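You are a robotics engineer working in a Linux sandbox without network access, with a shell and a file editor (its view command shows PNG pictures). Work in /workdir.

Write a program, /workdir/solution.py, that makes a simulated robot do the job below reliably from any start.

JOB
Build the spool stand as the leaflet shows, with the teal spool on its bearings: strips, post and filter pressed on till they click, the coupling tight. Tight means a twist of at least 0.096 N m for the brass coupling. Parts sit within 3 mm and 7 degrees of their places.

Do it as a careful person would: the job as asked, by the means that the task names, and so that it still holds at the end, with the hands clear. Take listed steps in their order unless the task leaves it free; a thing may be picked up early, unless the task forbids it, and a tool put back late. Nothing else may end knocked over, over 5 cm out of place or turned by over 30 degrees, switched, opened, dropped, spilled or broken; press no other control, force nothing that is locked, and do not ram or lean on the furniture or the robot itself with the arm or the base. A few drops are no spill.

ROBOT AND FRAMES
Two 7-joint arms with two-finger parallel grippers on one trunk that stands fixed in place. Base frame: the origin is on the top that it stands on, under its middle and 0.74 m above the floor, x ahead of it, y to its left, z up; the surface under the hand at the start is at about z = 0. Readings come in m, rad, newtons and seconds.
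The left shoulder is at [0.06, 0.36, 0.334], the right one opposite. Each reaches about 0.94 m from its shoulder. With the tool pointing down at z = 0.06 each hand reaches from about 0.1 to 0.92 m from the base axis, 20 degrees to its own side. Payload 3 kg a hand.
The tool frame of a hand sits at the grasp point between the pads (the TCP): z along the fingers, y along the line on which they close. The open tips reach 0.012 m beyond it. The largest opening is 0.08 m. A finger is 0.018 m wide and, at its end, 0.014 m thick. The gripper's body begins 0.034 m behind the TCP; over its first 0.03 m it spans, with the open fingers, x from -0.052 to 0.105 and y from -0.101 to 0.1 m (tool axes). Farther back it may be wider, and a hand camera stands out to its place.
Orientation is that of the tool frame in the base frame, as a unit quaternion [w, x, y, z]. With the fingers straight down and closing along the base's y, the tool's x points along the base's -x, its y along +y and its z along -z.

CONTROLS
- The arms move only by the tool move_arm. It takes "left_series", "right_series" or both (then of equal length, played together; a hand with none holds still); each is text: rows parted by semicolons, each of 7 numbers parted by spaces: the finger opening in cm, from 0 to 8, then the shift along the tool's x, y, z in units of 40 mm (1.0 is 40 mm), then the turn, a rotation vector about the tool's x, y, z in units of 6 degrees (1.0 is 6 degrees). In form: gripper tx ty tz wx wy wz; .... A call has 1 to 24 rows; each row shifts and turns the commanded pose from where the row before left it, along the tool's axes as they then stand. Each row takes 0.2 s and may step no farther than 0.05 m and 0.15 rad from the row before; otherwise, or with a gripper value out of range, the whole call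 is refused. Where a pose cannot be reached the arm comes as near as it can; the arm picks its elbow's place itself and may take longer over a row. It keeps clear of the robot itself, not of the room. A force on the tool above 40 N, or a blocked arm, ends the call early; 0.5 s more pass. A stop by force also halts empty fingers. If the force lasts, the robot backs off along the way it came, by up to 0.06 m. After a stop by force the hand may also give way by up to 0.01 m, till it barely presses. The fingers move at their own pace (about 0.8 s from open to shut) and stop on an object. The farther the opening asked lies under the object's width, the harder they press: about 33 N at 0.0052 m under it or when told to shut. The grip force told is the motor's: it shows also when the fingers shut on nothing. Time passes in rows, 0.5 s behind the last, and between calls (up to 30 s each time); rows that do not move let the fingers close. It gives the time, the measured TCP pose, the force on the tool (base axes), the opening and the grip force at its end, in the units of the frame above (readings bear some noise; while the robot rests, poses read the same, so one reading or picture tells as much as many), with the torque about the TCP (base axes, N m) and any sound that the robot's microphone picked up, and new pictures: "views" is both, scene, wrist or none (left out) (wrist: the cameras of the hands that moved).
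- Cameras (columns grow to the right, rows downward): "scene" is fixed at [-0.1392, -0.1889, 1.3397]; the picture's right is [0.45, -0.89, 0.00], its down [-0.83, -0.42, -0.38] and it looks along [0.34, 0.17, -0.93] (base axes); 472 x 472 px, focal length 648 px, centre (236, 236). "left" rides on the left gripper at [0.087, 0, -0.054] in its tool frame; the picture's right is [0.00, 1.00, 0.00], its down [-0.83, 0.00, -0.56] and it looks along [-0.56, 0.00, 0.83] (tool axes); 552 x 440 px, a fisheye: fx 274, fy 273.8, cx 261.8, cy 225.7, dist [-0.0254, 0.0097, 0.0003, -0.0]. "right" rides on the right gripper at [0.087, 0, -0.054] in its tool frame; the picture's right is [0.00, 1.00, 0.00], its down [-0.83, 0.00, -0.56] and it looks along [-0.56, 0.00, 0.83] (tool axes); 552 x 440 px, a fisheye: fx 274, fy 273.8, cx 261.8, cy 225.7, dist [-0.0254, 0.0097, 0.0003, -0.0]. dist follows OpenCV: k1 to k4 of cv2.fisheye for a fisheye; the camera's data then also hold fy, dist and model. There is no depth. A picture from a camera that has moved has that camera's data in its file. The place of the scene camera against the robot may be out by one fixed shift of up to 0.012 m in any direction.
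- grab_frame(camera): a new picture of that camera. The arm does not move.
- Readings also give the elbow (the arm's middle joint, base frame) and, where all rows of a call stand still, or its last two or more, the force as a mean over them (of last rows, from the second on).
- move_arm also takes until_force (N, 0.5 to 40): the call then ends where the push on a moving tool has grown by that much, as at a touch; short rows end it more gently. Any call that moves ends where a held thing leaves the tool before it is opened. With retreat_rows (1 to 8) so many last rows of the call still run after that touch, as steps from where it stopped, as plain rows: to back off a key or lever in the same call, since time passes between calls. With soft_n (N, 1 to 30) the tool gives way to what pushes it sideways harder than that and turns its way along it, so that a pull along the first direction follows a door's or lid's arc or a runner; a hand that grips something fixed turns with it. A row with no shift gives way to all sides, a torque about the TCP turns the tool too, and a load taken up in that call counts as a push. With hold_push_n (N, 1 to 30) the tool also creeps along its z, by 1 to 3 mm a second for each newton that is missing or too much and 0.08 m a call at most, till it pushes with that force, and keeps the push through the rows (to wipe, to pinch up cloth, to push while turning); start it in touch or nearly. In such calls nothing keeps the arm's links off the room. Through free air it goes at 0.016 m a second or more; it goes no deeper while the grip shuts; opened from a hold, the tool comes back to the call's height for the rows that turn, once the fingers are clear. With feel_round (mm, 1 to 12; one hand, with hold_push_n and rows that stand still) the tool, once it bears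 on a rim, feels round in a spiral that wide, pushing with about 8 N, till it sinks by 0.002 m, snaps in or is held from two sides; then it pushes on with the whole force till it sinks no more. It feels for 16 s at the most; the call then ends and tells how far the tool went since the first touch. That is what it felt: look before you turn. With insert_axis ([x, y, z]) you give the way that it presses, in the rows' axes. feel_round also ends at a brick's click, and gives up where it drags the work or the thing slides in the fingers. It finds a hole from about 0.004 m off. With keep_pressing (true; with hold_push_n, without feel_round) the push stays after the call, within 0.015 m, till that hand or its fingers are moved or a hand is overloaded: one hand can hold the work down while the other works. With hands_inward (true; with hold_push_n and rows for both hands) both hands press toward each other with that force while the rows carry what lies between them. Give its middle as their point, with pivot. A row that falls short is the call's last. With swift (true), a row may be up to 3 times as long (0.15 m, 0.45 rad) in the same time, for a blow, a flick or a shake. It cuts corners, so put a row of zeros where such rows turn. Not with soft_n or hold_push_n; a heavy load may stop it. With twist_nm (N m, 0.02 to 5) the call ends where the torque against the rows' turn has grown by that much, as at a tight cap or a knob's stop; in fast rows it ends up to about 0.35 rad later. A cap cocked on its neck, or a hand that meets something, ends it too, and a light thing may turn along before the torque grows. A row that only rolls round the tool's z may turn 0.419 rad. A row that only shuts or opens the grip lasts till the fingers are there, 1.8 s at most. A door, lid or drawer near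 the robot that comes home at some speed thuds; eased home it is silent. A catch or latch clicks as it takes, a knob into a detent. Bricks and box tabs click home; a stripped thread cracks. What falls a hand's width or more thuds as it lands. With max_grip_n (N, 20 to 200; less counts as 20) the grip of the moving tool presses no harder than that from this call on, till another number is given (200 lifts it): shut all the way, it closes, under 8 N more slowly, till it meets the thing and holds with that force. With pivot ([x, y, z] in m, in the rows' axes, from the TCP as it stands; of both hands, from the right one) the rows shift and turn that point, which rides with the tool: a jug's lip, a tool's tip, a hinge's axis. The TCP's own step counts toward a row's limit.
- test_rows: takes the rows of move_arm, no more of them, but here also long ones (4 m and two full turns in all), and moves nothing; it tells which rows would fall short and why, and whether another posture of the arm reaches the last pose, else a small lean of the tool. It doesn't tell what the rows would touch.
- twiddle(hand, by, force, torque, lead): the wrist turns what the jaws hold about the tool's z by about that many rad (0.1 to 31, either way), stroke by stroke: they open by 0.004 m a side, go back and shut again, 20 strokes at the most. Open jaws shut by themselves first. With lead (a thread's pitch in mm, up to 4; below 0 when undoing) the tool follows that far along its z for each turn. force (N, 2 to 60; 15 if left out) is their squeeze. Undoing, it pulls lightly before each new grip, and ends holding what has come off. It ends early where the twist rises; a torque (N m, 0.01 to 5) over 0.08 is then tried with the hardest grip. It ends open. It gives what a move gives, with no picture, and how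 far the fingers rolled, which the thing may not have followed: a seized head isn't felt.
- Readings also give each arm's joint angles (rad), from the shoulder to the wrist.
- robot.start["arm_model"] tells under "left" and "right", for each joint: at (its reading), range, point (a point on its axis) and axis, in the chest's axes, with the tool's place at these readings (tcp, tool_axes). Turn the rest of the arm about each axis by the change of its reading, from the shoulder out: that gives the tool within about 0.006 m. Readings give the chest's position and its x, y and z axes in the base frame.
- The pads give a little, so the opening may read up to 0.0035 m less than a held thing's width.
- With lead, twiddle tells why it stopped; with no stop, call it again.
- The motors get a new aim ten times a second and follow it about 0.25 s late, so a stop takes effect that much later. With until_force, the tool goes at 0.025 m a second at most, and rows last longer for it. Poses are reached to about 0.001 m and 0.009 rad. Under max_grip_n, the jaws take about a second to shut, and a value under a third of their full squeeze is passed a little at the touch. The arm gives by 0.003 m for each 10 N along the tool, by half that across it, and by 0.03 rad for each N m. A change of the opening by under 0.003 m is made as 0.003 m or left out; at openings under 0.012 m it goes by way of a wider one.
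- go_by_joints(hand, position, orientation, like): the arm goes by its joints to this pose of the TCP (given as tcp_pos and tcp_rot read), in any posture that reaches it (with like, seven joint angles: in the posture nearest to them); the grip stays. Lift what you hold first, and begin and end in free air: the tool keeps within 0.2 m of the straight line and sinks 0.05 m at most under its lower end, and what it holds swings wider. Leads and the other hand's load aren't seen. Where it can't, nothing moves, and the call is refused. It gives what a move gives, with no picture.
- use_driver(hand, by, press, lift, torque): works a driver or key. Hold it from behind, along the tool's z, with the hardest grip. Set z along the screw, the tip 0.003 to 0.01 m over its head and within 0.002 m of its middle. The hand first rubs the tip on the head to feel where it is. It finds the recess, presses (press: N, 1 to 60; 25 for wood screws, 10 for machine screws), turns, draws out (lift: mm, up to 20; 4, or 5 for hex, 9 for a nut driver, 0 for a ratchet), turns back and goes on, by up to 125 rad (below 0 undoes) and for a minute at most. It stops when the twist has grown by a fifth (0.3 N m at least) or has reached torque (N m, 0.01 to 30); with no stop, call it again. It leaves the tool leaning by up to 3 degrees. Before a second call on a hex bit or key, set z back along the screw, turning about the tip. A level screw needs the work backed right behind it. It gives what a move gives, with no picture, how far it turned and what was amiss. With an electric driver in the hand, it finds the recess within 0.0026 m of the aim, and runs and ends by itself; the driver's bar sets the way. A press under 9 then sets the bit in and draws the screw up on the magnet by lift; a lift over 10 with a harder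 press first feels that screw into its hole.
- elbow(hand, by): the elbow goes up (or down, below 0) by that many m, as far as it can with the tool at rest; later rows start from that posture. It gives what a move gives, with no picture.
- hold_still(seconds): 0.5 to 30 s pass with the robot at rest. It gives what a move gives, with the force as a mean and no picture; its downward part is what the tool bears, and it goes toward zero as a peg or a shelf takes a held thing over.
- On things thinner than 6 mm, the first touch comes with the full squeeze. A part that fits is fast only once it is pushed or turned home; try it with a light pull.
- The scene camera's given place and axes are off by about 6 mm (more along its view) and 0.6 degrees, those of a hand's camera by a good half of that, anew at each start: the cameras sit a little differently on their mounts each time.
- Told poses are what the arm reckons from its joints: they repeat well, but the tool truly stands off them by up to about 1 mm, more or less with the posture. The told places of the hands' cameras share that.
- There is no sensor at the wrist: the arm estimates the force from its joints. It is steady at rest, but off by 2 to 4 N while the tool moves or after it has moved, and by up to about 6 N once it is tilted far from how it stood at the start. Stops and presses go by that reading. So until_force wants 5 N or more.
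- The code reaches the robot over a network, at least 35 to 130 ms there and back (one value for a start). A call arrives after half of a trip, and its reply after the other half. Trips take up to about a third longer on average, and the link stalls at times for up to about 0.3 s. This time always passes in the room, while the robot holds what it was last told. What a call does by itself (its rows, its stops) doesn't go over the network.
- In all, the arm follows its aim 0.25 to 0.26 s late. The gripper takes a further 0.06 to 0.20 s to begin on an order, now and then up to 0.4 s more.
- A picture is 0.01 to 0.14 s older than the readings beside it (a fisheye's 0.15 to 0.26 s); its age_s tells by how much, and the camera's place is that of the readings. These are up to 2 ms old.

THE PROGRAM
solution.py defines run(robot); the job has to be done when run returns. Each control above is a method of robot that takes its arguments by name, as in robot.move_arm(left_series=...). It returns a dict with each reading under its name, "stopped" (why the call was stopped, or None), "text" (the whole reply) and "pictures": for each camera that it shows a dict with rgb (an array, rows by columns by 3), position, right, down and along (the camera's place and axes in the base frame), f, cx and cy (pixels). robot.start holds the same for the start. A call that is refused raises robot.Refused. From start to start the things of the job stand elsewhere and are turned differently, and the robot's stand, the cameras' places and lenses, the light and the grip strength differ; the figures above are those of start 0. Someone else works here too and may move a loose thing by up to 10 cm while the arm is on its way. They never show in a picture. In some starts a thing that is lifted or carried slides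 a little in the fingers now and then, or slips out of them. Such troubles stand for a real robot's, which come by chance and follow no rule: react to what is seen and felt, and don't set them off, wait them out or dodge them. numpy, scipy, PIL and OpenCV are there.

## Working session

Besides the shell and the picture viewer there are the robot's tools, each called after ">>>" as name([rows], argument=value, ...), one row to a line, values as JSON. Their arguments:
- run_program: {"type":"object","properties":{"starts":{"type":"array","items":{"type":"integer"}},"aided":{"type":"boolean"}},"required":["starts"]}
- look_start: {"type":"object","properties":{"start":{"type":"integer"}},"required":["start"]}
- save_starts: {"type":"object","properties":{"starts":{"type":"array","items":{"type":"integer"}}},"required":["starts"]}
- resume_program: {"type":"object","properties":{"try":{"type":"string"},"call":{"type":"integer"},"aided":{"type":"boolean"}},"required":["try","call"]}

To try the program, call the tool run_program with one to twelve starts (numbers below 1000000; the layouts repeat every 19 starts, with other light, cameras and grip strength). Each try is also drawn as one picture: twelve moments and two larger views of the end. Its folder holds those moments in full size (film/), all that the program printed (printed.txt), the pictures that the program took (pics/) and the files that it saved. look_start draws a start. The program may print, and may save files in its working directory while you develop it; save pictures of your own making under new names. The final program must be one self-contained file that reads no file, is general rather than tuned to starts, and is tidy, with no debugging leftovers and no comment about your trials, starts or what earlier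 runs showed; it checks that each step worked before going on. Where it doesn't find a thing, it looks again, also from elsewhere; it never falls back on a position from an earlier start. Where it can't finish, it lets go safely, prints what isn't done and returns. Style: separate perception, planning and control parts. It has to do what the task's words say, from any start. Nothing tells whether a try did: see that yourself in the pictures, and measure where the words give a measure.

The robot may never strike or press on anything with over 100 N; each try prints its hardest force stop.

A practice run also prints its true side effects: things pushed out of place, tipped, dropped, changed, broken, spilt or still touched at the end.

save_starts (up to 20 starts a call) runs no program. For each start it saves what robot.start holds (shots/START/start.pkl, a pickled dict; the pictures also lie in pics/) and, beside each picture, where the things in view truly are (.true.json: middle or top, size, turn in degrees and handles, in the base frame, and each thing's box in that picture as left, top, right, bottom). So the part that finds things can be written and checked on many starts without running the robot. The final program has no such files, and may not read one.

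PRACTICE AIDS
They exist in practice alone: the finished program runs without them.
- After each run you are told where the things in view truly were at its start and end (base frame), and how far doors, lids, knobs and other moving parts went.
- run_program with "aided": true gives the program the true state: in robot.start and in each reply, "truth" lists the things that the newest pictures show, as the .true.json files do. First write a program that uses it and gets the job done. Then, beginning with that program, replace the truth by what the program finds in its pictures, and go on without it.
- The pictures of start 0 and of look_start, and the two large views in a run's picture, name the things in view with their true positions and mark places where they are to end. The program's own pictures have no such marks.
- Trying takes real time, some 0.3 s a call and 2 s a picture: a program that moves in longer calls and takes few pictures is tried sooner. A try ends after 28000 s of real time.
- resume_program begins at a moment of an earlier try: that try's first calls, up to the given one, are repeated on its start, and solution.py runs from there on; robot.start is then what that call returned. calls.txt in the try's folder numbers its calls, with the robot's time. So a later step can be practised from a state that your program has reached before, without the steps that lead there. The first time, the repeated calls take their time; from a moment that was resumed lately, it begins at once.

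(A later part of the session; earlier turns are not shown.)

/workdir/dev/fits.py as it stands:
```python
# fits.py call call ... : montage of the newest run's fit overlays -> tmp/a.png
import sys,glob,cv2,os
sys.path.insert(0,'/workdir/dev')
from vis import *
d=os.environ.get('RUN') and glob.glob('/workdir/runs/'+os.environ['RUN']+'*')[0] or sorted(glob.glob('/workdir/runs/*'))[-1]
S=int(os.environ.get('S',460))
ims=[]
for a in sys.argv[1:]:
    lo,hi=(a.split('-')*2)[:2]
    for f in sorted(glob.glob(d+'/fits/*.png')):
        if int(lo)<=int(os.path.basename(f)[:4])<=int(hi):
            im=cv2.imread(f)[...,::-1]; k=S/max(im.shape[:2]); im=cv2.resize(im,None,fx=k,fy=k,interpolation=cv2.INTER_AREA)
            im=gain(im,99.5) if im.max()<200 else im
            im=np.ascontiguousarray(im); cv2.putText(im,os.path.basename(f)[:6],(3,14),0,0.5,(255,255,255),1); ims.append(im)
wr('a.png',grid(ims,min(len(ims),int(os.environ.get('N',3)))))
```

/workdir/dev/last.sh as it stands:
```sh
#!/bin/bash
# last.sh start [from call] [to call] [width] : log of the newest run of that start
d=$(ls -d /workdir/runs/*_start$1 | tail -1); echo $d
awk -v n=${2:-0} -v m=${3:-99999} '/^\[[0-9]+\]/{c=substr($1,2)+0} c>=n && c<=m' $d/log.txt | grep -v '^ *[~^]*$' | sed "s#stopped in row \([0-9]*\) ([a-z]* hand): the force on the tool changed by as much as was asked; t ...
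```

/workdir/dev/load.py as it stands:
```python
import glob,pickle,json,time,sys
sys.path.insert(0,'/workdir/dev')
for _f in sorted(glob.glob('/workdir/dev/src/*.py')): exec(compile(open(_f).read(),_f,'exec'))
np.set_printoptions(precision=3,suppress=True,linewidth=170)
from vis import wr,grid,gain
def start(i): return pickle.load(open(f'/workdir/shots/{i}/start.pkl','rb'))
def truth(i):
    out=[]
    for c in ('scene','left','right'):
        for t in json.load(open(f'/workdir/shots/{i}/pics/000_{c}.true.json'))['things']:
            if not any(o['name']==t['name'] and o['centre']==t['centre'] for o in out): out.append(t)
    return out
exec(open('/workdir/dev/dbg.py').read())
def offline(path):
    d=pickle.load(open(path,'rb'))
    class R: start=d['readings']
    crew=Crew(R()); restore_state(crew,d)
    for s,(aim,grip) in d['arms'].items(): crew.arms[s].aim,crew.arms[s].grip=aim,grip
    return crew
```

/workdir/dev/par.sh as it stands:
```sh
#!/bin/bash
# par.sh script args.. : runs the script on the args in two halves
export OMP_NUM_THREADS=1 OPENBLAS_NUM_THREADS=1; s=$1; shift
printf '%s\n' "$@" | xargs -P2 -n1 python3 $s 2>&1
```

```bash
cd /workdir; (dev/par.sh dev/mock.py $(seq 0 18) > tmp/mock.txt 2>&1 &) ; dev/last.sh 12 0 1 | head -1; grep -v "^ *[~^]*$" runs/057_start12/log.txt | awk '/^\[[0-9]+\]/{c=substr($1,2)+0} c>=285 && c<=460' | sed 's/  */ /g; s/\[ /[/g; s/ \]/]/g' | cut -c1-170 | grep -v "go_b" | head -230
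```

```text
/workdir/runs/059_start12
[285] t=350.8 move l [361.2 101.1 269.5] F [0.7 0.2 -1.3] w31.7 g0 {'max_grip_n': 200} 
[286] t=352.2 move l [378.3 103.7 276.6] F [0.2 -0.6 0.] w31.7 g0 
[287] t=353.1 move l [411.8 108.2 290.] F [0.3 0.2 -0.7] w31.7 g0 
[290] fit bearing 1.00 n94 [0.41 -0.05 -0.04]mm [0.1 0.23 0.26]deg
[290] tools l[0. -0.35 -0.79]mm [-0. -0.01 0.01]deg
[290] err bearing[-1.4 -0.5 -0.3]
[290] CHECKPOINT 0290
[290] >> bring ('bearing', 1, 1) right tilt-20 c0.6
[297] t=366.0 move l [198.2 -35.6 177.3] F [-1.3 0.1 0.1] w31.7 g0 
[300] t=372.3 move r [329.2 -63.7 90.4] F [2.7 -0.7 0.6] w20.9 g40 
[303] fit base 0.99 n323 [-0.84 -0.98 0.31]mm [0.05 0.02 0.04]deg
[303] fit frame 0.79 n214 [-0.17 0.01 0.06]mm [-0.16 -0.21 0.03]deg
[303] fit frame 0.65 n166 [0.03 0.13 0.07]mm [-0.02 -0.21 0.13]deg
[303] fit bearing 1.00 n48 [-0.03 0.02 0.05]mm [0.01 -0.07 0.02]deg
[303] tools l[-0.89 -1.13 0.16]mm [-0.08 0.01 -0.06]deg
[303] err base[-0.8 -0.3 -0.1] frame[-0.6 0.3 -0.2] frame[-0.9 -0.1 -0.3] bearing[0. -1. -0.2]
[304] t=374.9 move r [328.4 -64.1 71.2] F [0.5 0.3 -1.1] w20.9 g40 
[307] fit base 1.00 n317 [0.21 0.01 -0.18]mm [0.02 -0.01 0.12]deg
[307] fit frame 0.74 n203 [-0.18 0.09 0.04]mm [-0.1 -0.02 0.04]deg
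[307] fit frame 0.63 n142 [0.09 0.12 0.03]mm [-0.01 -0.49 0.11]deg
[307] fit bearing 1.00 n48 [-0.01 0.01 0.01]mm [-0.01 -0.04 -0.01]deg
[307] tools l[-0.68 -1.36 -0.08]mm [-0.06 0. 0.03]deg
[307] err base[-0.6 -0.3 -0.3] frame[-0.2 0.3 -0.5] frame[-0.7 -0.3 -0.6] bearing[0.4 -1.4 0.5]
[308] t=377.8 move r [328. -67. 41.] F [2.9 0.2 0.8] w20.9 g40 
[311] fit base 0.98 n251 [-0.07 0.11 0.17]mm [0.01 -0.03 0.06]deg
[311] fit frame 0.68 n215 [-0.14 0.1 0.04]mm [-0.09 -0.21 0.09]deg
[311] fit frame 0.68 n133 [0.07 0.16 0.03]mm [0.03 -0.34 0.1]deg
[311] fit bearing 0.94 n48 [0.01 0.01 0.01]mm [0.01 0.11 0.03]deg
[311] tools l[-0.78 -1.35 0.09]mm [-0.05 -0.02 0.05]deg
[311] err base[-0.7 -0.2 -0.1] frame[-0.3 0.3 -0.3] frame[-0.8 -0.2 -0.4] bearing[-0. -1.4 0.3]
[312] t=380.1 move r [328. -65.7 40.9] F [3.1 -1.3 0.1] w20.9 g40 
[313] t=380.8 move r [328.4 -64.6 41.9] F [1.5 -0.9 -0.1] w20.9 g40 
[314] t=381.6 move r [328.3 -63.9 42.] F [1.1 -0.4 -1.] w20.9 g40 
[315] t=382.4 move r [328.7 -61.9 41.] F [2.6 0.3 -1.5] w20.9 g40 
[316] t=383.1 move r [329. -60.5 40.9] F [1.9 -0.6 0.4] w20.9 g40 
[317] t=385.1 move r [329. -54.2 41.6] F [2.5 -0.2 -0.7] w20.9 g40 
[320] fit base 0.92 n258 [-0.02 4.02 -0.31]mm [-0.02 0.02 0.97]deg
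[320] fit frame 0.59 n202 [-0.44 0.14 0.03]mm [0.01 -1.75 -0.03]deg
[320] fit frame 0.63 n147 [0.16 0.19 0.03]mm [0.03 -0.48 0.13]deg
[320] fit bearing 0.79 n48 [0.04 -0.04 0.01]mm [-0.01 0.04 -0.02]deg
[320] tools l[-0.6 -1.44 -0.12]mm [0.02 -0.01 0.]deg
[320] err base[0.3 0.9 -0.4] frame[0.2 -0.1 -1.3] frame[-0.2 0.3 -0.7] bearing[-0. -0.7 -0.3]
[321] t=388.4 move r [328. -65.8 41.2] F [2.9 -0.3 -0.9] w20.9 g40 
[322] t=389.6 move r [329.1 -57.9 72.] F [3.5 -0.9 -2.4] w20.9 g40 
[325] fit base 0.99 n316 [0.01 0.04 0.07]mm [0.03 0. 0.09]deg
[325] fit frame 0.79 n206 [-0.11 0.09 0.05]mm [-0.13 -0.14 0.06]deg
[325] fit frame 0.64 n143 [0.04 0.15 0.04]mm [0.01 -0.64 0.11]deg
[325] fit bearing 1.00 n48 [-0.03 -0.02 0.06]mm [-0.01 -0.09 -0.01]deg
[325] tools l[-0.57 -1.04 -0.15]mm [-0.07 -0.02 0.01]deg
[325] err base[0.3 0.9 -0.3] frame[0.1 0.8 -0.5] frame[-0.3 0.4 -0.7] bearing[0.4 -0.6 0.1]
[326] t=392.5 move r [329.5 -62. 41.8] F [2. 0.8 0.7] w20.9 g40 
[329] fit base 0.98 n256 [-0.04 -0.13 0.38]mm [0.01 -0.01 0.05]deg
[329] fit frame 0.71 n214 [-0.14 0.13 0.05]mm [-0.12 0.03 0.08]deg
[329] fit frame 0.65 n138 [0.08 0.18 0.04]mm [0.03 -0.64 0.09]deg
[329] fit bearing 0.83 n48 [0.06 -0.02 -0.03]mm [0. 0.11 0.01]deg
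[329] tools l[-0.6 -1.25 0.09]mm [-0.05 -0.05 0.04]deg
[329] err base[0.3 0.8 0.] frame[0.2 0.7 -0.2] frame[-0.3 0.2 -0.3] bearing[0.2 -1.6 0.8]
[330] t=394.8 move r [329.6 -62.1 41.8] F [2. 0.3 0.5] w20.9 g40 
[331] t=395.6 move r [329.5 -61. 41.3] F [1.8 -0.6 -0.6] w20.9 g40 
[332] t=396.3 move r [328.8 -59. 41.3] F [2.9 -0.6 -1.] w20.9 g40 
[333] t=397.1 move r [328.7 -57.8 41.1] F [2.3 -0.8 -0.3] w20.9 g40 
[334] t=397.9 move r [329.2 -56.2 41.] F [3.2 -0.1 -0.2] w20.9 g40 
[335] t=399.9 move r [329.4 -50. 42.1] F [3.3 -2.2 -0.4] w20.9 g39 
[338] fit base 0.94 n258 [-0.31 3.46 -0.27]mm [-0.04 -0.02 0.86]deg
[338] fit frame 0.48 n205 [-0.55 0.1 0.04]mm [-0.05 -4.12 -0.15]deg
[338] fit frame 0.64 n137 [0.15 0.16 0.03]mm [0.05 -0.39 0.12]deg
[338] fit bearing 0.73 n48 [-0.01 0.01 -0.02]mm [0.01 0.05 0.03]deg
[338] tools l[-0.57 -1.57 -0.]mm [0.06 -0.01 0.04]deg
[338] fit bearing 0.81 n48 [-0.4 0.01 0.27]mm [0.03 0.9 0.08]deg
[338] tools
[338] fit bearing 0.75 n48 [-0.36 -0. 0.3]mm [0.03 1.44 0.08]deg
[338] tools
[338] fit base 0.94 n258 [-0.3 3.48 -0.28]mm [-0.04 -0.02 0.86]deg
[338] fit frame 0.48 n205 [-0.55 0.1 0.04]mm [-0.05 -4.08 -0.15]deg
[338] fit frame 0.64 n137 [0.15 0.16 0.03]mm [0.05 -0.39 0.12]deg
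[338] fit bearing 0.75 n48 [-0.01 0.01 -0.02]mm [0.01 0.05 0.03]deg
[338] tools l[-0.56 -1.57 -0.01]mm [0.06 -0.01 0.04]deg
[338] err base[-0. 0.2 -0.3] frame[0.2 -0.5 -0.6] frame[0. 0.3 -0.5] bearing[0.3 -1.4 0.2]
[339] t=403.5 move r [329.4 -61.7 41.4] F [2.3 0. -0.3] w20.9 g40 
[340] t=404.7 move r [329.6 -52.3 73.9] F [2.4 -1. 0.] w20.9 g40 
[343] fit base 0.99 n315 [-0.53 -0.03 0.05]mm [0.01 0.08 -0.03]deg
[343] fit frame 0.75 n209 [-0.07 0.09 0.05]mm [-0.14 -0.41 0.1]deg
[343] fit frame 0.64 n143 [0.06 0.14 0.04]mm [0. -0.7 0.12]deg
[343] fit bearing 0.98 n48 [-0.01 0. 0.05]mm [0.01 -0.07 0.02]deg
[343] tools l[-0.91 -0.82 0.08]mm [-0.09 0.02 -0.08]deg
[343] err base[-0.5 0.2 -0.2] frame[-0.3 0.7 -0.3] frame[-0.5 0.3 -0.5] bearing[0.4 -1.1 0.2]
[344] t=407.6 move r [330.2 -58.6 41.7] F [2.2 -1.3 -0.8] w20.9 g40 
[347] fit base 0.98 n255 [0.43 0.11 -0.08]mm [0.03 -0.01 0.16]deg
[347] fit frame 0.72 n210 [-0.08 0.13 0.04]mm [-0.09 -0.34 0.14]deg
[347] fit frame 0.64 n146 [0.04 0.18 0.04]mm [0.03 -0.61 0.1]deg
[347] fit bearing 0.83 n48 [-0.04 -0.01 -0.]mm [0.01 -0.02 0.01]deg
[347] tools l[-0.55 -0.98 -0.12]mm [-0.05 -0.01 0.04]deg
[347] err base[-0.1 0.3 -0.3] frame[0.2 0.7 -0.4] frame[-0.1 0.3 -0.5] bearing[0.4 -0.7 0.5]
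[348] t=409.9 move r [329.7 -58.2 41.5] F [2.4 -0.1 -0.5] w20.9 g40 
[349] t=410.6 move r [330. -57. 41.3] F [3.1 -1.1 -0.6] w20.9 g40 
[350] t=411.4 move r [330.5 -55.4 41.3] F [1.1 -0.3 -0.7] w20.9 g40 
[351] t=412.2 move r [329.5 -53.9 41.] F [2.1 -0.4 -1.7] w20.9 g40 
[352] t=413.0 move r [329.7 -52.2 41.1] F [1.8 0.3 -0.3] w20.9 g40 
[353] t=414.9 move r [329.7 -45.5 41.5] F [1.8 -2.2 -0.1] w20.9 g40 
[356] fit base 0.95 n259 [-0.83 4.83 0.21]mm [0.02 -0.03 1.55]deg
[356] fit frame 0.66 n200 [-0.06 0.12 0.05]mm [-0.1 -0.54 0.03]deg
[356] fit frame 0.64 n149 [0.03 0.14 0.04]mm [0. -0.5 0.08]deg
[356] fit bearing 0.90 n48 [0.01 0.02 0.02]mm [-0. -0.03 -0.]deg
[356] tools l[-0.68 -1.3 0.03]mm [-0.06 -0.03 0.06]deg
[356] err base[0.1 0.1 -0.1] frame[0. -0.2 -0.2] frame[-0.6 0.5 -0.3] bearing[0.3 -1. 0.5]
[357] t=418.2 move r [330.2 -57.6 41.9] F [1.8 -0.6 -0.6] w20.9 g40 
[358] t=419.4 move r [330.2 -50.6 70.9] F [3. -1.8 0.1] w20.9 g41 
[361] fit base 0.99 n317 [-0.05 0.01 -0.32]mm [-0. 0.02 -0.11]deg
[361] fit frame 0.72 n203 [-0.13 0.08 0.04]mm [-0.13 -0.21 0.09]deg
[361] fit frame 0.63 n142 [0.05 0.14 0.04]mm [-0.01 -0.59 0.1]deg
[361] fit bearing 0.96 n48 [-0.02 0.02 -0.05]mm [0.01 0.11 0.02]deg
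[361] tools l[-0.68 -1.22 -0.17]mm [-0.05 0.01 -0.]deg
[361] err base[0. 0.1 -0.4] frame[-0.1 -0. -0.6] frame[-0.6 0.5 -0.7] bearing[-0. -1.2 -0.2]
[362] t=422.3 move r [330.8 -53.6 40.5] F [2. 0.6 -1.7] w20.9 g40 
[365] fit base 0.99 n249 [0.22 0.36 0.06]mm [0.02 -0.06 0.1]deg
[365] fit frame 0.66 n217 [-0.08 0.07 0.03]mm [-0.06 -0.22 0.11]deg
[365] fit frame 0.71 n129 [0.05 0.16 0.04]mm [0.02 -0.5 0.08]deg
[365] fit bearing 0.81 n48 [0.04 0.02 0.]mm [0. 0.1 0.01]deg
[365] tools l[-0.6 -1.09 -0.17]mm [-0.03 -0.03 0.05]deg
[365] err base[0.2 0.5 -0.3] frame[0.1 0.2 -0.5] frame[-0.4 0.8 -0.6] bearing[0.2 -0.9 -0.1]
[366] t=424.6 move r [331. -52.4 42.] F [2.5 -0.5 -0.5] w20.9 g40 
[367] t=425.4 move r [330.5 -50.6 41.] F [2.4 -0.5 -1.5] w20.9 g40 
[368] t=426.1 move r [330.4 -49.6 41.1] F [2.4 -0.2 -0.4] w20.9 g40 
[369] t=426.9 move r [330.6 -47.9 40.8] F [1.9 -0.5 -0.7] w20.9 g40 
[370] t=427.7 move r [330.8 -46.4 40.8] F [1.5 -1.8 -0.2] w20.9 g40 
[371] t=429.6 move r [331. -39.5 41.9] F [2.8 -1.2 0.1] w20.9 g40 
[374] fit base 0.95 n258 [-0.02 3.8 0.08]mm [-0.05 -0.04 1.39]deg
[374] fit frame 0.51 n210 [-0.58 0.07 0.03]mm [0.01 -3.33 -0.08]deg
[374] fit frame 0.66 n135 [0.15 0.17 0.03]mm [0.03 -0.36 0.1]deg
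[374] fit bearing 0.85 n48 [0.04 0. -0.01]mm [0.01 0.09 0.04]deg
[374] tools l[-0.68 -1.83 -0.02]mm [0.09 -0.03 0.03]deg
[374] err base[0.2 0.3 -0.2] frame[-0.3 -0.6 -0.8] frame[-0. -0.1 -0.5] bearing[0.6 -1.1 0.1]
[375] t=432.9 move r [331.2 -52.2 41.8] F [2.8 -1.2 -0.8] w20.9 g40 
[375] TROUBLE the bearing does not go onto its pin @ fit_bearing:2391<do_step:2528
[375] >> back_off
[375] CHECKPOINT 0375
[376] t=433.7 move r [331. -53.1 40.6] F [2.4 0.5 -0.9] w20.9 g40 
[377] t=434.9 move r [330. -52.8 90.7] F [1.5 -0.1 -0.5] w20.9 g40 
[377] >> review
[377] >> look_at 
[378] t=436.4 move r [329.9 -53. 189.5] F [1.9 -0.5 0.7] w20.9 g40 
[383] t=443.8 move l [296.7 -152. 120.7] F [1. 0.6 1.5] w31.7 g0 
[386] t=446.1 move l [260.6 -211.5 140.4] F [-0.7 0.2 0.6] w31.7 g0 
[388] >> look_at 
[389] t=448.8 move l [261. -211.7 190.1] F [0.1 0.8 -0.4] w31.7 g0 
[392] t=453.5 move l [251.7 6.1 112.6] F [1.6 0.6 1.4] w31.7 g0 
[395] t=455.8 move l [321.6 6.8 132.9] F [1.4 -1.9 -0.2] w31.7 g0 
[397] >> place_base
[397] CHECKPOINT 0397
[397] >> do_step ('bearing', 1, 1)
[397] CHECKPOINT 0397
[397] CHECKPOINT 0397
[397] >> bring ('bearing', 1, 1) right tilt-20 c0.6
[399] t=464.3 move l [198.7 -17.1 177.2] F [-2. 0.8 0.2] w31.7 g0 
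[401] t=467.6 move r [332.1 -44.7 90.1] F [3.6 -0.4 -0.7] w20.9 g40 
[404] fit base 0.99 n329 [-0.53 -3.17 0.01]mm [0.02 0.03 -0.18]deg
[404] fit frame 0.86 n217 [-0.09 -0.01 0.04]mm [-0.08 -1.39 0.04]deg
[404] fit frame 0.55 n173 [0.03 0.13 0.06]mm [-0.01 -0.16 0.11]deg
[404] fit bearing 0.98 n48 [-0.17 0.02 -0.05]mm [0. -0.14 0.01]deg
[404] tools l[-0.81 -0.96 -0.]mm [-0.05 0.03 -0.06]deg
[404] err base[-0. 0.1 -0.3] frame[-0.6 0.1 -0.2] frame[-0.3 -0.1 -0.5] bearing[0.5 -1. -0.3]
[405] t=470.1 move r [331.2 -44.8 71.7] F [1.7 0. -0.4] w20.9 g40 
[408] fit base 0.99 n321 [0.14 0.13 0.08]mm [-0.01 0.04 0.01]deg
[408] fit frame 0.82 n207 [-0.09 0.06 0.03]mm [-0.08 -1.29 0.04]deg
[408] fit frame 0.64 n146 [0.06 0.14 0.04]mm [0.01 -0.46 0.11]deg
[408] fit bearing 1.00 n48 [-0.04 -0.03 0.03]mm [-0.02 -0.12 -0.04]deg
[408] tools l[-0.64 -0.85 0.05]mm [-0.04 0.03 -0.04]deg
[408] err base[0.1 0.3 -0.2] frame[-0.4 0.2 -0.2] frame[-0.1 -0. -0.5] bearing[0.4 -1.3 0.8]
[409] t=473.1 move r [331.6 -48.9 42.2] F [1.6 1.3 0.9] w20.9 g40 
[412] fit base 0.99 n262 [-0.05 0.25 0.08]mm [-0. -0.02 0.08]deg
[412] fit frame 0.82 n208 [-0.09 0.07 0.03]mm [-0.06 -1.24 0.05]deg
[412] fit frame 0.64 n153 [0.05 0.16 0.02]mm [0.09 -0.33 0.1]deg
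[412] fit bearing 0.75 n48 [0.04 0.01 0.07]mm [0. -0.01 0.01]deg
[412] tools l[-0.68 -0.84 0.08]mm [-0.02 0.03 0.02]deg
[412] err base[0. 0.5 -0.1] frame[-0.4 0.5 -0.1] frame[-0.2 0.2 -0.4] bearing[-0.2 -1.3 0.3]
[413] t=475.4 move r [331.9 -47.8 42.1] F [1.4 0.6 -0.1] w20.9 g40 
[414] t=476.1 move r [332. -47. 42.1] F [1.2 0. -0.8] w20.9 g40 
[415] t=476.9 move r [332.4 -44.8 42.] F [0.5 0.2 -0.7] w20.9 g40 
[416] t=477.6 move r [331.5 -43.8 41.9] F [1.8 -0.3 -0.6] w20.9 g40 
[417] t=478.4 move r [331.7 -41.7 41.9] F [1.7 -0.9 -2.2] w20.9 g40 
[418] t=480.4 move r [331. -35.4 42.3] F [1.7 -0.2 -0.3] w20.9 g40 
[421] fit base 0.89 n274 [-0.06 1.11 -0.01]mm [0.02 -0. 0.41]deg
[421] fit frame 0.83 n190 [-0.09 0.08 0.04]mm [-0.06 -0.83 -0.14]deg
[421] fit frame 0.61 n158 [0.05 0.13 0.03]mm [0.03 -0.46 0.14]deg
[421] fit bearing 0.96 n48 [-0.05 0.03 0.03]mm [0.02 -0.1 0.06]deg
[421] tools l[-0.68 -0.94 0.13]mm [-0.04 0.03 0.01]deg
[421] err base[-0. 0.6 -0.1] frame[-0.3 0.5 -0.2] frame[-0.4 0.1 -0.4] bearing[0.3 -0.9 0.2]
[422] t=483.7 move r [330.7 -23.8 42.2] F [1.5 -1. 0.7] w20.9 g39 
[423] t=484.9 move r [329.6 -23.8 41.3] F [1.8 -0.8 0.9] w27.7 g0 {'max_grip_n': 200} 
[424] t=486.2 move r [330. -23.7 60.1] F [1.6 0.4 -0.5] w27.7 g0 
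[425] t=487.2 move r [330.2 -24.1 97.2] F [1.8 0. -1.3] w27.7 g0 
[428] fit base 0.98 n323 [-0.88 1.42 0.57]mm [-0. 0.08 0.37]deg
[428] fit frame 0.90 n215 [-0.1 0.03 0.04]mm [-0.13 -0.09 0.08]deg
[428] fit frame 0.76 n183 [-0.05 0.06 0.1]mm [-0. -0.28 0.1]deg
[428] tools l[-0.86 -0.87 0.74]mm [-0.08 0.05 -0.13]deg
[428] err base[-0.9 0. 0.4] frame[0. -0.1 0.3] frame[-0.5 -0.5 0.3]
[428] fit bearing 1.00 n37 [-0.06 0.48 0.09]mm [0.03 0.25 -0.]deg
[428] tools
[428] >> do_step ('bearing', 1, -1)
[428] CHECKPOINT 0428
[428] >> pick_up bearing right tilt-24 c0.2
[429] t=491.6 move r [330.5 -23.9 97.1] F [1.6 0.1 -1.1] w27.7 g0 {'max_grip_n': 200} 
[430] t=492.8 move r [330.3 -23.4 190.] F [2.7 0. -0.9] w27.7 g0 
[437] t=505.2 move r [228.2 -147.9 91.] F [-1.5 1.2 1.1] w27.7 g0 
[438] t=506.0 move r [229.4 -147. 91.3] F [-1.9 0.1 1.2] w27.7 g0 
[440] fit bearing 1.00 n48 [-0.3 -1.34 0.1]mm [-0. 0. 0.]deg
[440] err bearing[0.2 0.2 -0.4]
[441] t=508.2 move r [228.5 -148.4 51.9] F [-0.4 0.3 1.9] w27.7 g0 
[443] fit bearing 1.00 n48 [0.07 0.26 0.07]mm [-0. 0.01 -0.]deg
[443] err bearing[0.3 0.5 -0.3]
[444] t=511.1 move r [228. -148.6 26.7] F [-1.7 -1.1 1.3] w27.7 g0 {'until_force': 10} 
[445] t=512.3 move r [228. -148.5 26.8] F [-1.7 0. 0.5] w20.7 g40 {'max_grip_n': 200} 
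[446] t=513.7 move r [228.4 -148. 42.4] F [-1.2 0.8 0.9] w20.7 g40 
[447] t=514.6 move r [228.2 -148.1 91.6] F [-0.7 0.8 0.8] w20.7 g40 
[449] fit bearing 0.00 n0 [0. 0. 0.]mm [0. 0. 0.]deg
[449] fit bearing 0.00 n0 [0. 0. 0.]mm [0. 0. 0.]deg
[449] fit bearing 0.00 n0 [0. 0. 0.]mm [0. 0. 0.]deg
[449] fit bearing 0.00 n0 [0. 0. 0.]mm [0. 0. 0.]deg
[449] TROUBLE the bearing is not where it should be @ sight:1955<pick_up:2080
[449] >> back_off
[449] CHECKPOINT 0449
[449] >> review
[449] >> look_at 
[450] t=517.2 move r [228.1 -148.1 190.6] F [-0.4 0.6 -0.4] w20.7 g40 
[455] t=525.8 move l [174. -170.7 120.4] F [1.2 0.3 -0.4] w31.7 g0 
[458] t=528.1 move l [244.3 -169.5 140.5] F [0. -2.2 1.5] w31.7 g0 
[460] >> look_at 
```

```bash
cd /workdir; cat runs/059_start12/printed.txt | head -20; ls runs/057_start12 | head -30; python3 - <<'E'
import pickle,json,glob
for f in glob.glob('/workdir/runs/057_start15/*.json')+glob.glob('/workdir/runs/057_start15/*.txt'): print(f)
for t in json.load(open('/workdir/shots/15/pics/000_scene.true.json'))['things']: print({k:v for k,v in t.items() if k!='box'})
E
```

```text
0 0 0 hand [0.5 0.1 9.6] pin moved [-0.4 -0.1  4.7]
1 0 0 hand [-0.  -0.2  9.2] pin moved [ 0.3 -0.   5.3]
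0 0 -1 hand [ 0.1 -0.9  9.1] pin moved [-1.3 -1.1  5.8]
0 1 0 hand [ 1.2 -0.2  9.2] pin moved [-0.9 -1.1  5.5]
0 -1 0 hand [-0.6  0.1  9.2] pin moved [ 0.4 -0.   4.8]
0 0 1 hand [-0.1  0.8  9.1] pin moved [ 0.  -0.  -0.1]
1 0 -1.2 hand [ 0.6 -0.2  9.6] pin moved [-0.5 -0.3  5. ]
1 1.2 0 hand [ 1.3  0.  10.1] pin moved [-1.4  0.2  1.8]
1 -1.2 0 hand [-1.4 -0.4 10. ] pin moved [ 1.  -0.3  4.2]
1 0 1.2 hand [0.1 1.2 9.6] pin moved [-0.1 -0.5  0.9]
0 0 -1.8 hand [-0.7 -2.1 10.1] pin moved [-0.8 -0.9  4.4]
1 0 0 hand [-0.1 -0.1  9.3] pin moved [-0.   0.2  1.8]
0 0 0 hand [-0.5 -0.1  9.4] pin moved [ 0.2 -0.2  4.2]
crashed: SystemError('end')
done 2 calls 534
calls.txt
ck_0045.pkl
ck_0082.pkl
ck_0092.pkl
ck_0113.pkl
ck_0138.pkl
ck_0214.pkl
ck_0243.pkl
ck_0290.pkl
ck_0375.pkl
ck_0397.pkl
ck_0428.pkl
ck_0449.pkl
ck_0468.pkl
ck_0495.pkl
ck_0517.pkl
ck_0530.pkl
ck_0558.pkl
ck_0597.pkl
ck_0668.pkl
ck_0684.pkl
ck_0685.pkl
ck_0716.pkl
ck_0725.pkl
ck_0726.pkl
ck_0758.pkl
ck_0768.pkl
ck_0769.pkl
ck_0803.pkl
ck_0814.pkl
/workdir/runs/057_start15/log.txt
/workdir/runs/057_start15/calls.txt
/workdir/runs/057_start15/printed.txt
{'name': 'white stand base', 'centre': [0.246, 0.004, 0.007], 'size': [0.1, 0.192, 0.014], 'yaw': 96.0, 'tilt': 0, 'foot_top_z': [0.0, 0.014]}
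{'name': 'blue side frame', 'centre': [0.435, -0.091, 0.012], 'size': [0.118, 0.049, 0.024], 'yaw': -44.0, 'tilt': 0, 'foot_top_z': [0.0, 0.024]}
{'name': 'blue side frame', 'centre': [0.308, 0.157, 0.012], 'size': [0.118, 0.049, 0.024], 'yaw': -87.0, 'tilt': 0, 'foot_top_z': [0.0, 0.024]}
{'name': 'ball bearing', 'centre': [0.189, -0.129, 0.015], 'size': [0.022, 0.022, 0.007], 'yaw': -73.0, 'tilt': 0, 'foot_top_z': [0.011, 0.018]}
{'name': 'ball bearing', 'centre': [0.229, -0.117, 0.015], 'size': [0.022, 0.022, 0.007], 'yaw': -73.0, 'tilt': 0, 'foot_top_z': [0.011, 0.018]}
{'name': 'ball bearing', 'centre': [0.27, -0.105, 0.015], 'size': [0.022, 0.022, 0.007], 'yaw': -73.0, 'tilt': 0, 'foot_top_z': [0.011, 0.018]}
{'name': 'ball bearing', 'centre': [0.31, -0.093, 0.015], 'size': [0.022, 0.022, 0.007], 'yaw': -73.0, 'tilt': 0, 'foot_top_z': [0.011, 0.018]}
{'name': 'teal filament spool', 'centre': [0.333, -0.261, 0.084], 'size': [0.16, 0.16, 0.056], 'yaw': -10.0, 'tilt': 90, 'foot_top_z': [0.004, 0.164]}
{'name': 'yellow cover strip', 'centre': [0.381, 0.131, 0.005], 'size': [0.118, 0.028, 0.009], 'yaw': -88.0, 'tilt': 0, 'foot_top_z': [0.0, 0.009]}
{'name': 'yellow cover strip', 'centre': [0.467, 0.1, 0.005], 'size': [0.118, 0.028, 0.009], 'yaw': -76.0, 'tilt': 0, 'foot_top_z': [0.0, 0.009]}
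{'name': 'blue guide post', 'centre': [0.238, 0.302, 0.01], 'size': [0.026, 0.02, 0.077], 'yaw': -96.0, 'tilt': 90, 'foot_top_z': [0.0, 0.02]}
{'name': 'brass coupling', 'centre': [0.461, 0.241, 0.009], 'size': [0.018, 0.021, 0.023], 'yaw': 46.0, 'tilt': 90, 'foot_top_z': [0.0, 0.018]}
{'name': 'pink dust filter', 'centre': [0.23, 0.144, 0.011], 'size': [0.022, 0.022, 0.028], 'yaw': 8.0, 'tilt': 90, 'foot_top_z': [0.0, 0.022]}
{'name': 'leaflet', 'centre': [0.62, -0.055, 0.133], 'size': [0.42, 0.193, 0.265], 'yaw': -91.0, 'tilt': 0, 'foot_top_z': [0.0, 0.265]}
{'name': 'blue radio module', 'centre': [0.425, -0.395, 0.007], 'size': [0.023, 0.025, 0.014], 'yaw': -90.0, 'tilt': 0, 'foot_top_z': [0.0, 0.015]}
{'name': 'green motor driver', 'centre': [0.415, -0.45, 0.011], 'size': [0.015, 0.02, 0.022], 'yaw': -90.0, 'tilt': 0, 'foot_top_z': [0.0, 0.023]}
```

```bash
cd /workdir; grep -v "^ *[~^]*$" runs/057_start15/log.txt | grep -E "TROUBLE|LOSE|>> |fit bearing|heard" | sed 's/  */ /g; s/\[ /[/g; s/ \]/]/g' | cut -c1-150 | awk '/^\[[0-9]+\]/{c=substr($1,2)+0} c>=230 && c<=480' | head -120
```

```text
[237] fit bearing 0.82 n91 [-0.02 0.03 0.05]mm [-0. 0.08 -0.01]deg
[241] fit bearing 0.75 n91 [-0.13 0. 0.08]mm [-0.04 0.24 -0.1]deg
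[241] fit bearing 0.79 n92 [-0.75 0.04 0.48]mm [-0.04 -0.11 -0.1]deg
[241] fit bearing 0.78 n92 [-0.73 -0.01 0.42]mm [-0.06 0.04 -0.16]deg
[241] fit bearing 0.75 n91 [-0.13 0. 0.08]mm [-0.04 0.24 -0.1]deg
[245] fit bearing 0.71 n91 [0.04 0.01 -0.04]mm [0.01 0.12 0.03]deg
[245] fit bearing 0.74 n90 [-0.12 0.01 0.06]mm [0.04 0.18 0.1]deg
[245] fit bearing 0.71 n91 [-0.03 -0.02 -0.08]mm [0. 0.63 0.]deg
[245] fit bearing 0.71 n91 [0.04 0.01 -0.04]mm [0.01 0.13 0.03]deg
[254] fit bearing 0.74 n74 [0.08 0.03 -0.04]mm [0.03 0.03 0.07]deg
[254] fit bearing 0.79 n70 [-1.26 0.03 1.23]mm [0.05 5.35 0.1]deg
[254] fit bearing 0.76 n70 [-1.16 0. 1.15]mm [0.06 5.1 0.12]deg
[254] fit bearing 0.74 n74 [0.07 0.03 -0.03]mm [0.03 0.03 0.07]deg
[259] fit bearing 0.80 n91 [-0.1 0. 0.08]mm [-0.02 0.23 -0.07]deg
[263] fit bearing 0.73 n90 [-0.02 -0.01 -0.03]mm [0. -0.12 0.]deg
[263] fit bearing 0.73 n90 [-0.14 -0.01 -0.05]mm [0.03 -1.28 0.07]deg
[263] fit bearing 0.72 n90 [-0.08 -0.04 -0.28]mm [0.07 -1.62 0.19]deg
[263] fit bearing 0.73 n90 [-0.02 -0.01 -0.03]mm [0. -0.11 0.]deg
[272] fit bearing 0.71 n75 [0.06 -0.01 -0.03]mm [-0. 0.03 -0.]deg
[272] fit bearing 0.72 n72 [-1.14 -0.02 1.09]mm [-0. 4.79 -0.01]deg
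[272] fit bearing 0.72 n71 [-1.16 -0.02 1.11]mm [0. 5.35 -0.]deg
[272] fit bearing 0.71 n75 [0.05 -0.01 -0.03]mm [-0. 0.04 -0.]deg
[277] fit bearing 0.76 n91 [0.05 0.02 0.03]mm [-0.01 0.25 -0.04]deg
[281] fit bearing 0.62 n91 [0.04 -0.04 -0.05]mm [-0.01 0.12 -0.02]deg
[281] fit bearing 0.64 n90 [-1.18 -0.01 1.05]mm [0.01 4.33 0.02]deg
[281] fit bearing 0.63 n90 [-1.23 -0. 1.25]mm [0.02 5.56 0.04]deg
[281] fit bearing 0.62 n91 [0.04 -0.04 -0.05]mm [-0.01 0.12 -0.02]deg
[290] fit bearing 0.72 n71 [0.06 0.04 0.03]mm [0.01 0.07 0.02]deg
[290] fit bearing 0.76 n68 [-1.57 0.01 1.5]mm [-0. 6.01 -0.01]deg
[290] fit bearing 0.79 n66 [-1.43 0. 1.46]mm [-0.01 6.4 -0.03]deg
[290] fit bearing 0.78 n65 [-1.43 -0. 1.45]mm [0. 6.44 0.]deg
[295] fit bearing 0.77 n94 [0.11 0.03 -0.18]mm [0.02 -0.33 0.05]deg
[299] fit bearing 0.65 n92 [0.03 -0.01 -0.]mm [0.01 0.07 0.02]deg
[299] fit bearing 0.64 n90 [-0.41 0.01 0.43]mm [0.01 2.06 0.01]deg
[299] fit bearing 0.64 n92 [0.03 -0.04 -0.13]mm [0.04 0.78 0.07]deg
[299] fit bearing 0.65 n92 [0.03 -0.01 -0.]mm [0.01 0.07 0.02]deg
[308] fit bearing 0.64 n69 [0.05 0.02 0.01]mm [0.02 0.1 0.04]deg
[308] fit bearing 0.64 n70 [0.08 0.03 0.01]mm [0.02 0.52 0.03]deg
[308] fit bearing 0.62 n69 [0.24 0.01 -0.01]mm [0.01 1.2 0.01]deg
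[308] fit bearing 0.64 n69 [0.05 0.03 0.01]mm [0.02 0.09 0.04]deg
[315] fit bearing 0.26 n39 [0.07 -0.14 0.02]mm [0.04 0.05 -0.]deg
[315] TROUBLE the bearing does not sit right @ verify:2362<fit_bearing:2389<do_step:2528
[315] >> back_off
[315] >> review
[315] >> look_at 
[318] TROUBLE the left arm ended 79 mm short: None @ reach:1762<swing:1802<make_way:1892<clear_the_way:1903<travel:1919<go_and_look:1943<look_at:2023
[318] >> back_off
[318] >> review
[318] >> look_at 
[332] >> look_at 
[339] >> do_step ('bearing', 1, 1)
[340] >> bring ('bearing', 1, 1) right tilt-20 c0.6
[373] fit bearing 0.32 n37 [0.06 0.21 -0.08]mm [-0.12 -0.1 0.]deg
[373] TROUBLE the bearing does not sit right @ verify:2362<fit_bearing:2389<do_step:2528
[373] >> back_off
[373] >> review
[373] >> look_at 
[381] LOSE bearing [0.226 0.01 0.037]
[381] >> look_at 
[391] >> look_at 
[399] >> look_at 
[411] >> look_at 
[418] >> place_base
[418] >> do_step ('bearing', 1, 1)
[418] >> pick_up bearing left tilt0 c0.2
[425] fit bearing 1.00 n48 [-0.17 -0.35 0.02]mm [-0. -0. 0.]deg
[428] fit bearing 1.00 n48 [0.16 -0.26 -0.04]mm [0. -0. 0.]deg
[434] fit bearing 0.96 n48 [-0.29 0.17 -0.09]mm [0.22 -0.13 0.]deg
[434] >> hand_over bearing tilt-30 [0. 5. -11.]
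[448] fit bearing 1.00 n96 [0.04 -0.01 -0.01]mm [-0.13 0.16 0.]deg
[452] fit bearing 1.00 n96 [0.09 -0.01 -0.06]mm [-0.17 -0.18 -0.]deg
[460] fit bearing 1.00 n95 [0.15 0.12 0.37]mm [-0.29 -0.75 -0.52]deg
[460] >> bring ('bearing', 1, 1) right tilt-30 c0.6
[471] fit bearing 0.84 n64 [-0.06 0.04 0.14]mm [0.05 0.13 0.09]deg
[475] fit bearing 0.91 n58 [-0.04 -0.01 0.1]mm [-0.01 0.02 -0.02]deg
[479] fit bearing 0.90 n48 [0. -0.03 -0.08]mm [-0.02 0.1 -0.04]deg
```

```bash
cd /workdir; RUN=057_start15 S=520 N=3 python3 dev/fits.py 298-299 307-308 314-315
```

```text
(no output)
```

View /workdir/tmp/a.png

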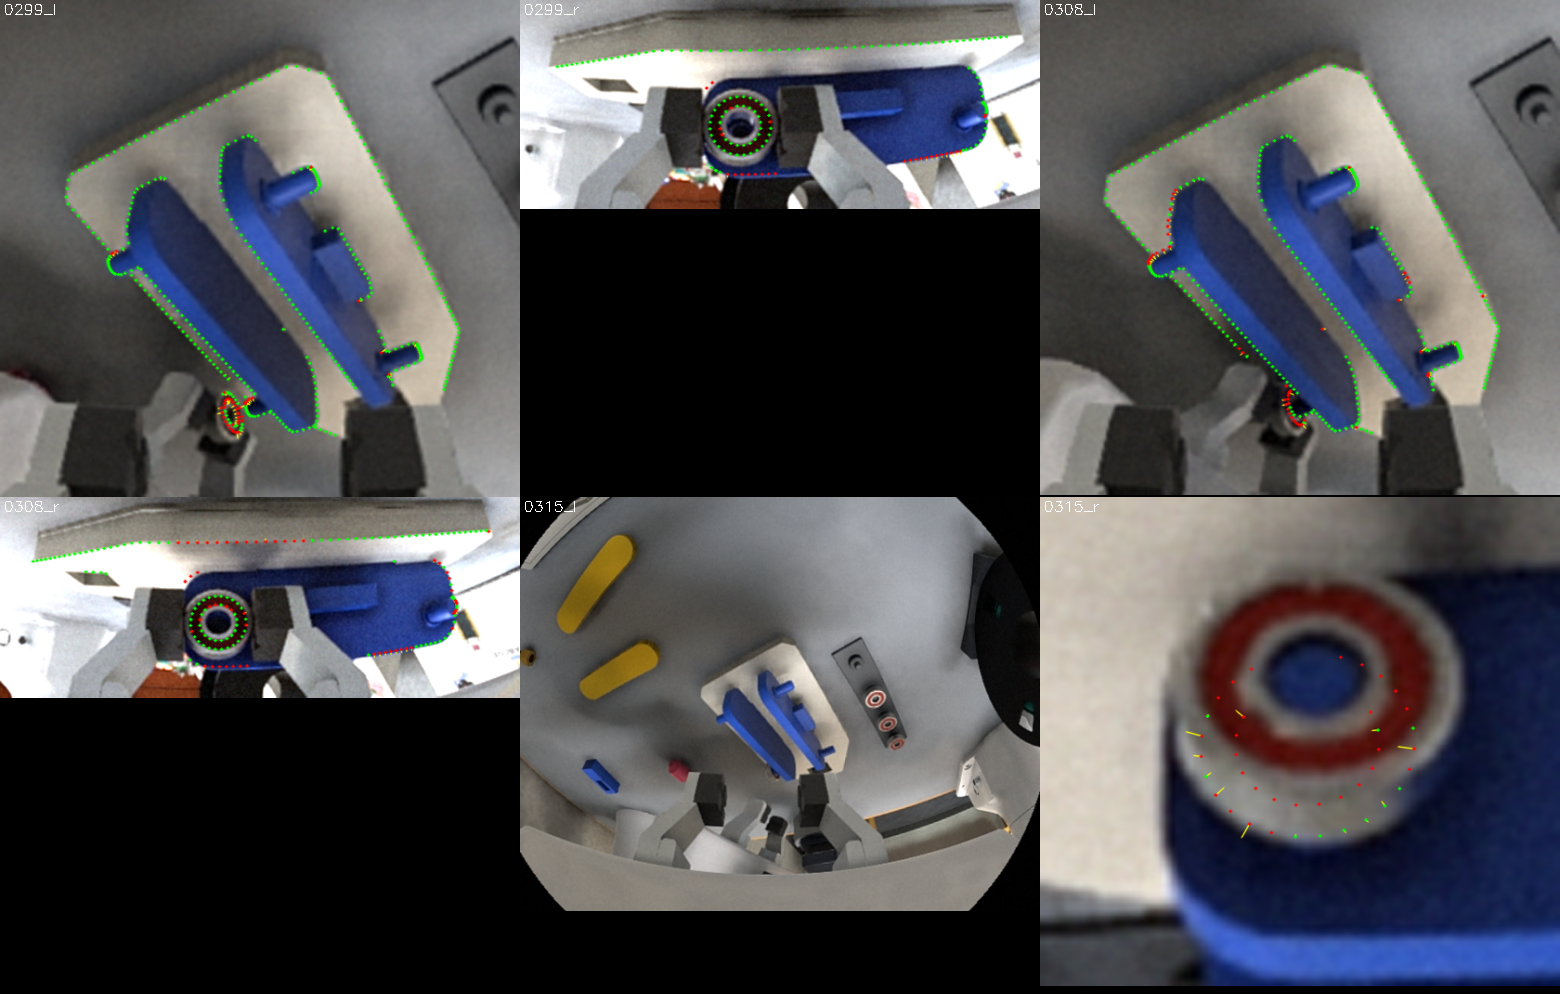

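```bash
cd /workdir; grep -v "^ *[~^]*$" runs/057_start15/log.txt | sed 's/  */ /g; s/\[ /[/g; s/ \]/]/g' | cut -c1-150 | awk '/^\[[0-9]+\]/{c=substr($1,2)+0} c>=299 && c<=315' | grep -v "fit bearing"; cat tmp/mock.txt; cat dev/xlib.py | head -120
```

```text
[299] fit base 0.99 n193 [-0.61 -0.36 0.17]mm [-0.01 0.02 -0.02]deg
[299] fit frame 0.79 n163 [0.07 0.24 0.06]mm [-0.01 -0.03 0.03]deg
[299] fit frame 0.95 n126 [0.1 0.06 0.01]mm [-0.03 -0.74 -0.]deg
[299] tools l[-0.59 0.21 -0.38]mm [0.01 0.07 0.01]deg
[299] tools
[299] tools
[299] fit base 0.99 n193 [-0.61 -0.36 0.17]mm [-0.01 0.02 -0.02]deg
[299] fit frame 0.80 n163 [0.07 0.24 0.06]mm [-0.01 -0.03 0.03]deg
[299] fit frame 0.95 n126 [0.1 0.06 0.01]mm [-0.03 -0.73 -0.]deg
[299] tools l[-0.59 0.21 -0.38]mm [0.01 0.07 0.01]deg
[299] err base[-1.1 -0.6 -0.3] frame[-0.6 -0.3 -0.5] frame[-0.8 -0.3 -0.6] bearing[-0.1 -0.4 -1.2]
[300] t=365.1 move r [218.5 48.8 40.9] F [-1.4 1.1 3.9] w20.9 g38 
[301] t=365.9 move r [218.4 47.9 40.9] F [-1.5 1. 3.3] w20.9 g38 
[302] t=366.7 move r [219. 46.5 41.6] F [-1.1 0.4 3.4] w20.9 g38 
[303] t=367.5 move r [219.7 44.2 41.8] F [-1.1 1.6 3.7] w20.9 g38 
[304] t=368.3 move r [219. 43.3 40.7] F [0.3 0.3 4.4] w20.9 g38 
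[305] t=370.4 move r [220.5 37.7 41.] F [-1.7 0.3 4.5] w20.9 g38 
[308] fit base 0.90 n193 [-0.4 -0.82 -0.1]mm [0.03 0.02 0.47]deg
[308] fit frame 0.69 n148 [-0.4 0.2 0.]mm [-0.03 -2.4 -0.01]deg
[308] fit frame 0.92 n125 [0.23 0.09 0.03]mm [-0.03 0.07 -0.03]deg
[308] tools l[-0.52 0.48 0.24]mm [-0.09 0.02 0.01]deg
[308] tools
[308] tools
[308] fit base 0.90 n193 [-0.38 -0.81 -0.1]mm [0.03 0.02 0.47]deg
[308] fit frame 0.68 n148 [-0.4 0.2 0.]mm [-0.03 -2.39 -0.]deg
[308] fit frame 0.92 n125 [0.23 0.09 0.03]mm [-0.03 0.07 -0.03]deg
[308] tools l[-0.51 0.48 0.24]mm [-0.09 0.02 0.01]deg
[308] err base[-0.5 -0.4 -0.4] frame[-1.1 1. -1.2] frame[-1. 0.1 -0.5] bearing[0.3 -0.1 -1.2]
[309] t=374.3 move r [221.8 24.7 41.6] F [-0.1 1. 3.7] w20.9 g38 
[310] t=375.6 move r [221.8 24.7 41.5] F [-0.2 0.8 4.3] w27.7 g0 {'max_grip_n': 200} 
[311] t=376.9 move r [222.4 24.7 59.2] F [-0.9 -1.3 3.6] w27.7 g0 
[312] t=377.9 move r [221.9 24.1 96.4] F [-1.9 0.6 1.1] w27.7 g0 
[315] fit base 0.97 n283 [2.89 -6.84 0.56]mm [-0.01 -0.06 2.21]deg
[315] fit frame 0.56 n146 [0.17 0.04 0.03]mm [-0.05 -0.07 0.1]deg
[315] fit frame 0.94 n188 [-0.06 0.05 0.1]mm [-0.09 -0.33 -0.08]deg
[315] tools l[-0.01 0.79 0.02]mm [0.02 0.04 0.03]deg
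[315] err base[0.4 0.8 0.2] frame[0.7 0.1 -0.1] frame[-0.3 0.2 0.1]
[315] tools
[315] TROUBLE the bearing does not sit right @ verify:2362<fit_bearing:2389<do_step:2528
[315] >> back_off
[315] CHECKPOINT 0315
[315] >> review
[315] >> look_at 
1 done 12 calls 923 zmax 0.60 gap 38@('bearing', 1, -1) 50s nowatch fr nowatch be nowatch st nowatch po nowatch fi
def align(crew, side, part, seat, offset, bodies, sides=None, first=True):
    arm = crew.arms[side]
    goal = seat.at(offset) @ inverse(part.place.pose)
    arm.reach(goal, step=0.012)
    part.doubt(.5, .2, .5, 1, 2, 1); bodies[0].doubt(*(LYING if first else (.3, .3, .3, .05, .05, .1)))
    for b in bodies[1:]: b.place.spread = Guess(b.place.pose, (.2, .2, .1, .2, 1.5, .2)).spread
    return measure(crew, sides or [side], part, *bodies, trusted=side)
def togo(seat, arm, part): log('left to go', pp(inverse(seat.at()) @ arm.pose @ part.place.pose))
def let_go(crew, side, part, seat, hold):
    arm = crew.arms[side]
    arm.set_grip(hold.opening)
    part.hand_to(seat.carrier, seat.pose, 0, 0)
    arm.reach(shift(z=0.02) @ arm.aim, step=0.005); arm.reach(shift(z=0.04) @ arm.aim)
def tr(crew, *words):
    crew.link.call('grab_frame', camera='scene')
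    for w in words: log('TRUE', w, true_of(crew, w))

def put_bearing(crew, side, part, seat, hold, base, F):
    arm = crew.arms[side]; n = seat.carrier.pose()[:3, 2]
    at = lambda x, y, z: seat.at((x * MM, y * MM, z * MM)) @ inverse(part.place.pose)
    for f, s in zip(F, (1, -1)): f.place.prior = frame_seat(base, s).pose
    for k in range(4):
        align(crew, side, part, seat, (0, 0.03, 0.019), [base, *F])
        before = base.pose()
        arm.reach(at(0, 0, 22), step=0.01); arm.line_up(at(0, 0, 15.8), -0.008 * n); togo(seat, arm, part)
        arm.advance(-0.0065 * n, 0.001); togo(seat, arm, part)
        pin = apply(seat.at(), (0, 0, 0))
        measure(crew, [side], base.doubt(3, 3, .1, .02, .02, 2), *F, trusted=side, reaches=(15, 9, 5, 2.5))
        moved = (pin - apply(seat.at(), (0, 0, 0))) @ n
        log('RESULT pushed', moved / MM)
        if moved < 2.5 * MM:
            arm.advance(-n * ((arm.pose @ part.place.pose)[:3, 3] - seat.at()[:3, 3]) @ np.outer(n, n) * -1 if False else -n * (((arm.pose @ part.place.pose)[:3, 3] - seat.at()[:3, 3]) @ n + 0.001), 0.002)
            togo(seat, arm, part)
            return let_go(crew, side, part, seat, hold)
        arm.advance(0.012 * n); arm.reach(shift(z=0.03) @ arm.aim)
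    raise Trouble('bearing')
def peek(crew, holder, part, cam):
    """cam: camera pose in the part's frame."""
    class G: pass
    a, b = G(), G(); a.pose = inverse(part.place.pose); b.pose = cam @ inverse(LENS)
    o = OTHER[holder]
    plan = plan_handover({holder: crew.clearance(holder), o: crew.clearance(o)}, holder, a, b, np.array([0.36, 0, 0.26]), crew.rng, 3)
    if not plan: return log('no peek')
    crew.travel(holder, plan[2], run_in=(0, 0, 0)); crew.travel(o, plan[3], make_way=False, run_in=(0, 0, 0))
    crew.arms[o].reach(plan[1] @ b.pose)
    measure(crew, SIDES, part.doubt(*IN_HAND), trusted=holder)
    crew.arms[o].reach(plan[1] @ b.pose @ shift(z=-0.06))
def relook(crew, side, part, base, F, wide=False):
    for f, s in zip(F, (1, -1)):
        keep = f.place.pose; f.hand_to(base, shift(s * 0.0008, 0, 0.001) @ frame_seat(base, s).pose @ turn(x=1.3 * DEG), 1, .5, .7, .5, 2, .7); f.place.pose = keep
    return measure(crew, SIDES, part.doubt(.5, .2, .5, 1, 1, 1), base.doubt(*(LYING if wide else (1, 1, .3, .05, .05, .5))), *F, trusted=side)
def dither(arm, a, b, cycles, radius, u, v, rows=5):
    N = cycles * rows
    P = [shift(*radius * min(1, (k + 1) / rows, (N - 1 - k) / 3) * (np.cos(2 * np.pi * k / rows) * u + np.sin(2 * np.pi * k / rows) * v)) @ blend(a, b, (k + 1) / N) for k in range(N)]
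    return arm.play(P)
def s_hold(e,c,lean,x=22): return Grasp((e*x,7.5,4.5),-Y,c*e*X,9,-c*lean,7)
def s_pinch(e,c,lean):
    g=Grasp((0,0,-3),-Y,-c*e*X,27,-c*lean,14); g.pose[:3,3]=np.array((-e*43,2,-3))*MM; g.pose=g.pose@shift(z=-0.003); return g
def s_hold(e,c,lean,x=42): return Grasp((e*x,6.5,4.5),-Y,c*e*X,9,-c*(lean+6.5),7)
def raised(e,deg=6.5): return shift(-e*PIN_X*MM)@turn(z=e*deg*DEG)@shift(e*PIN_X*MM)
```

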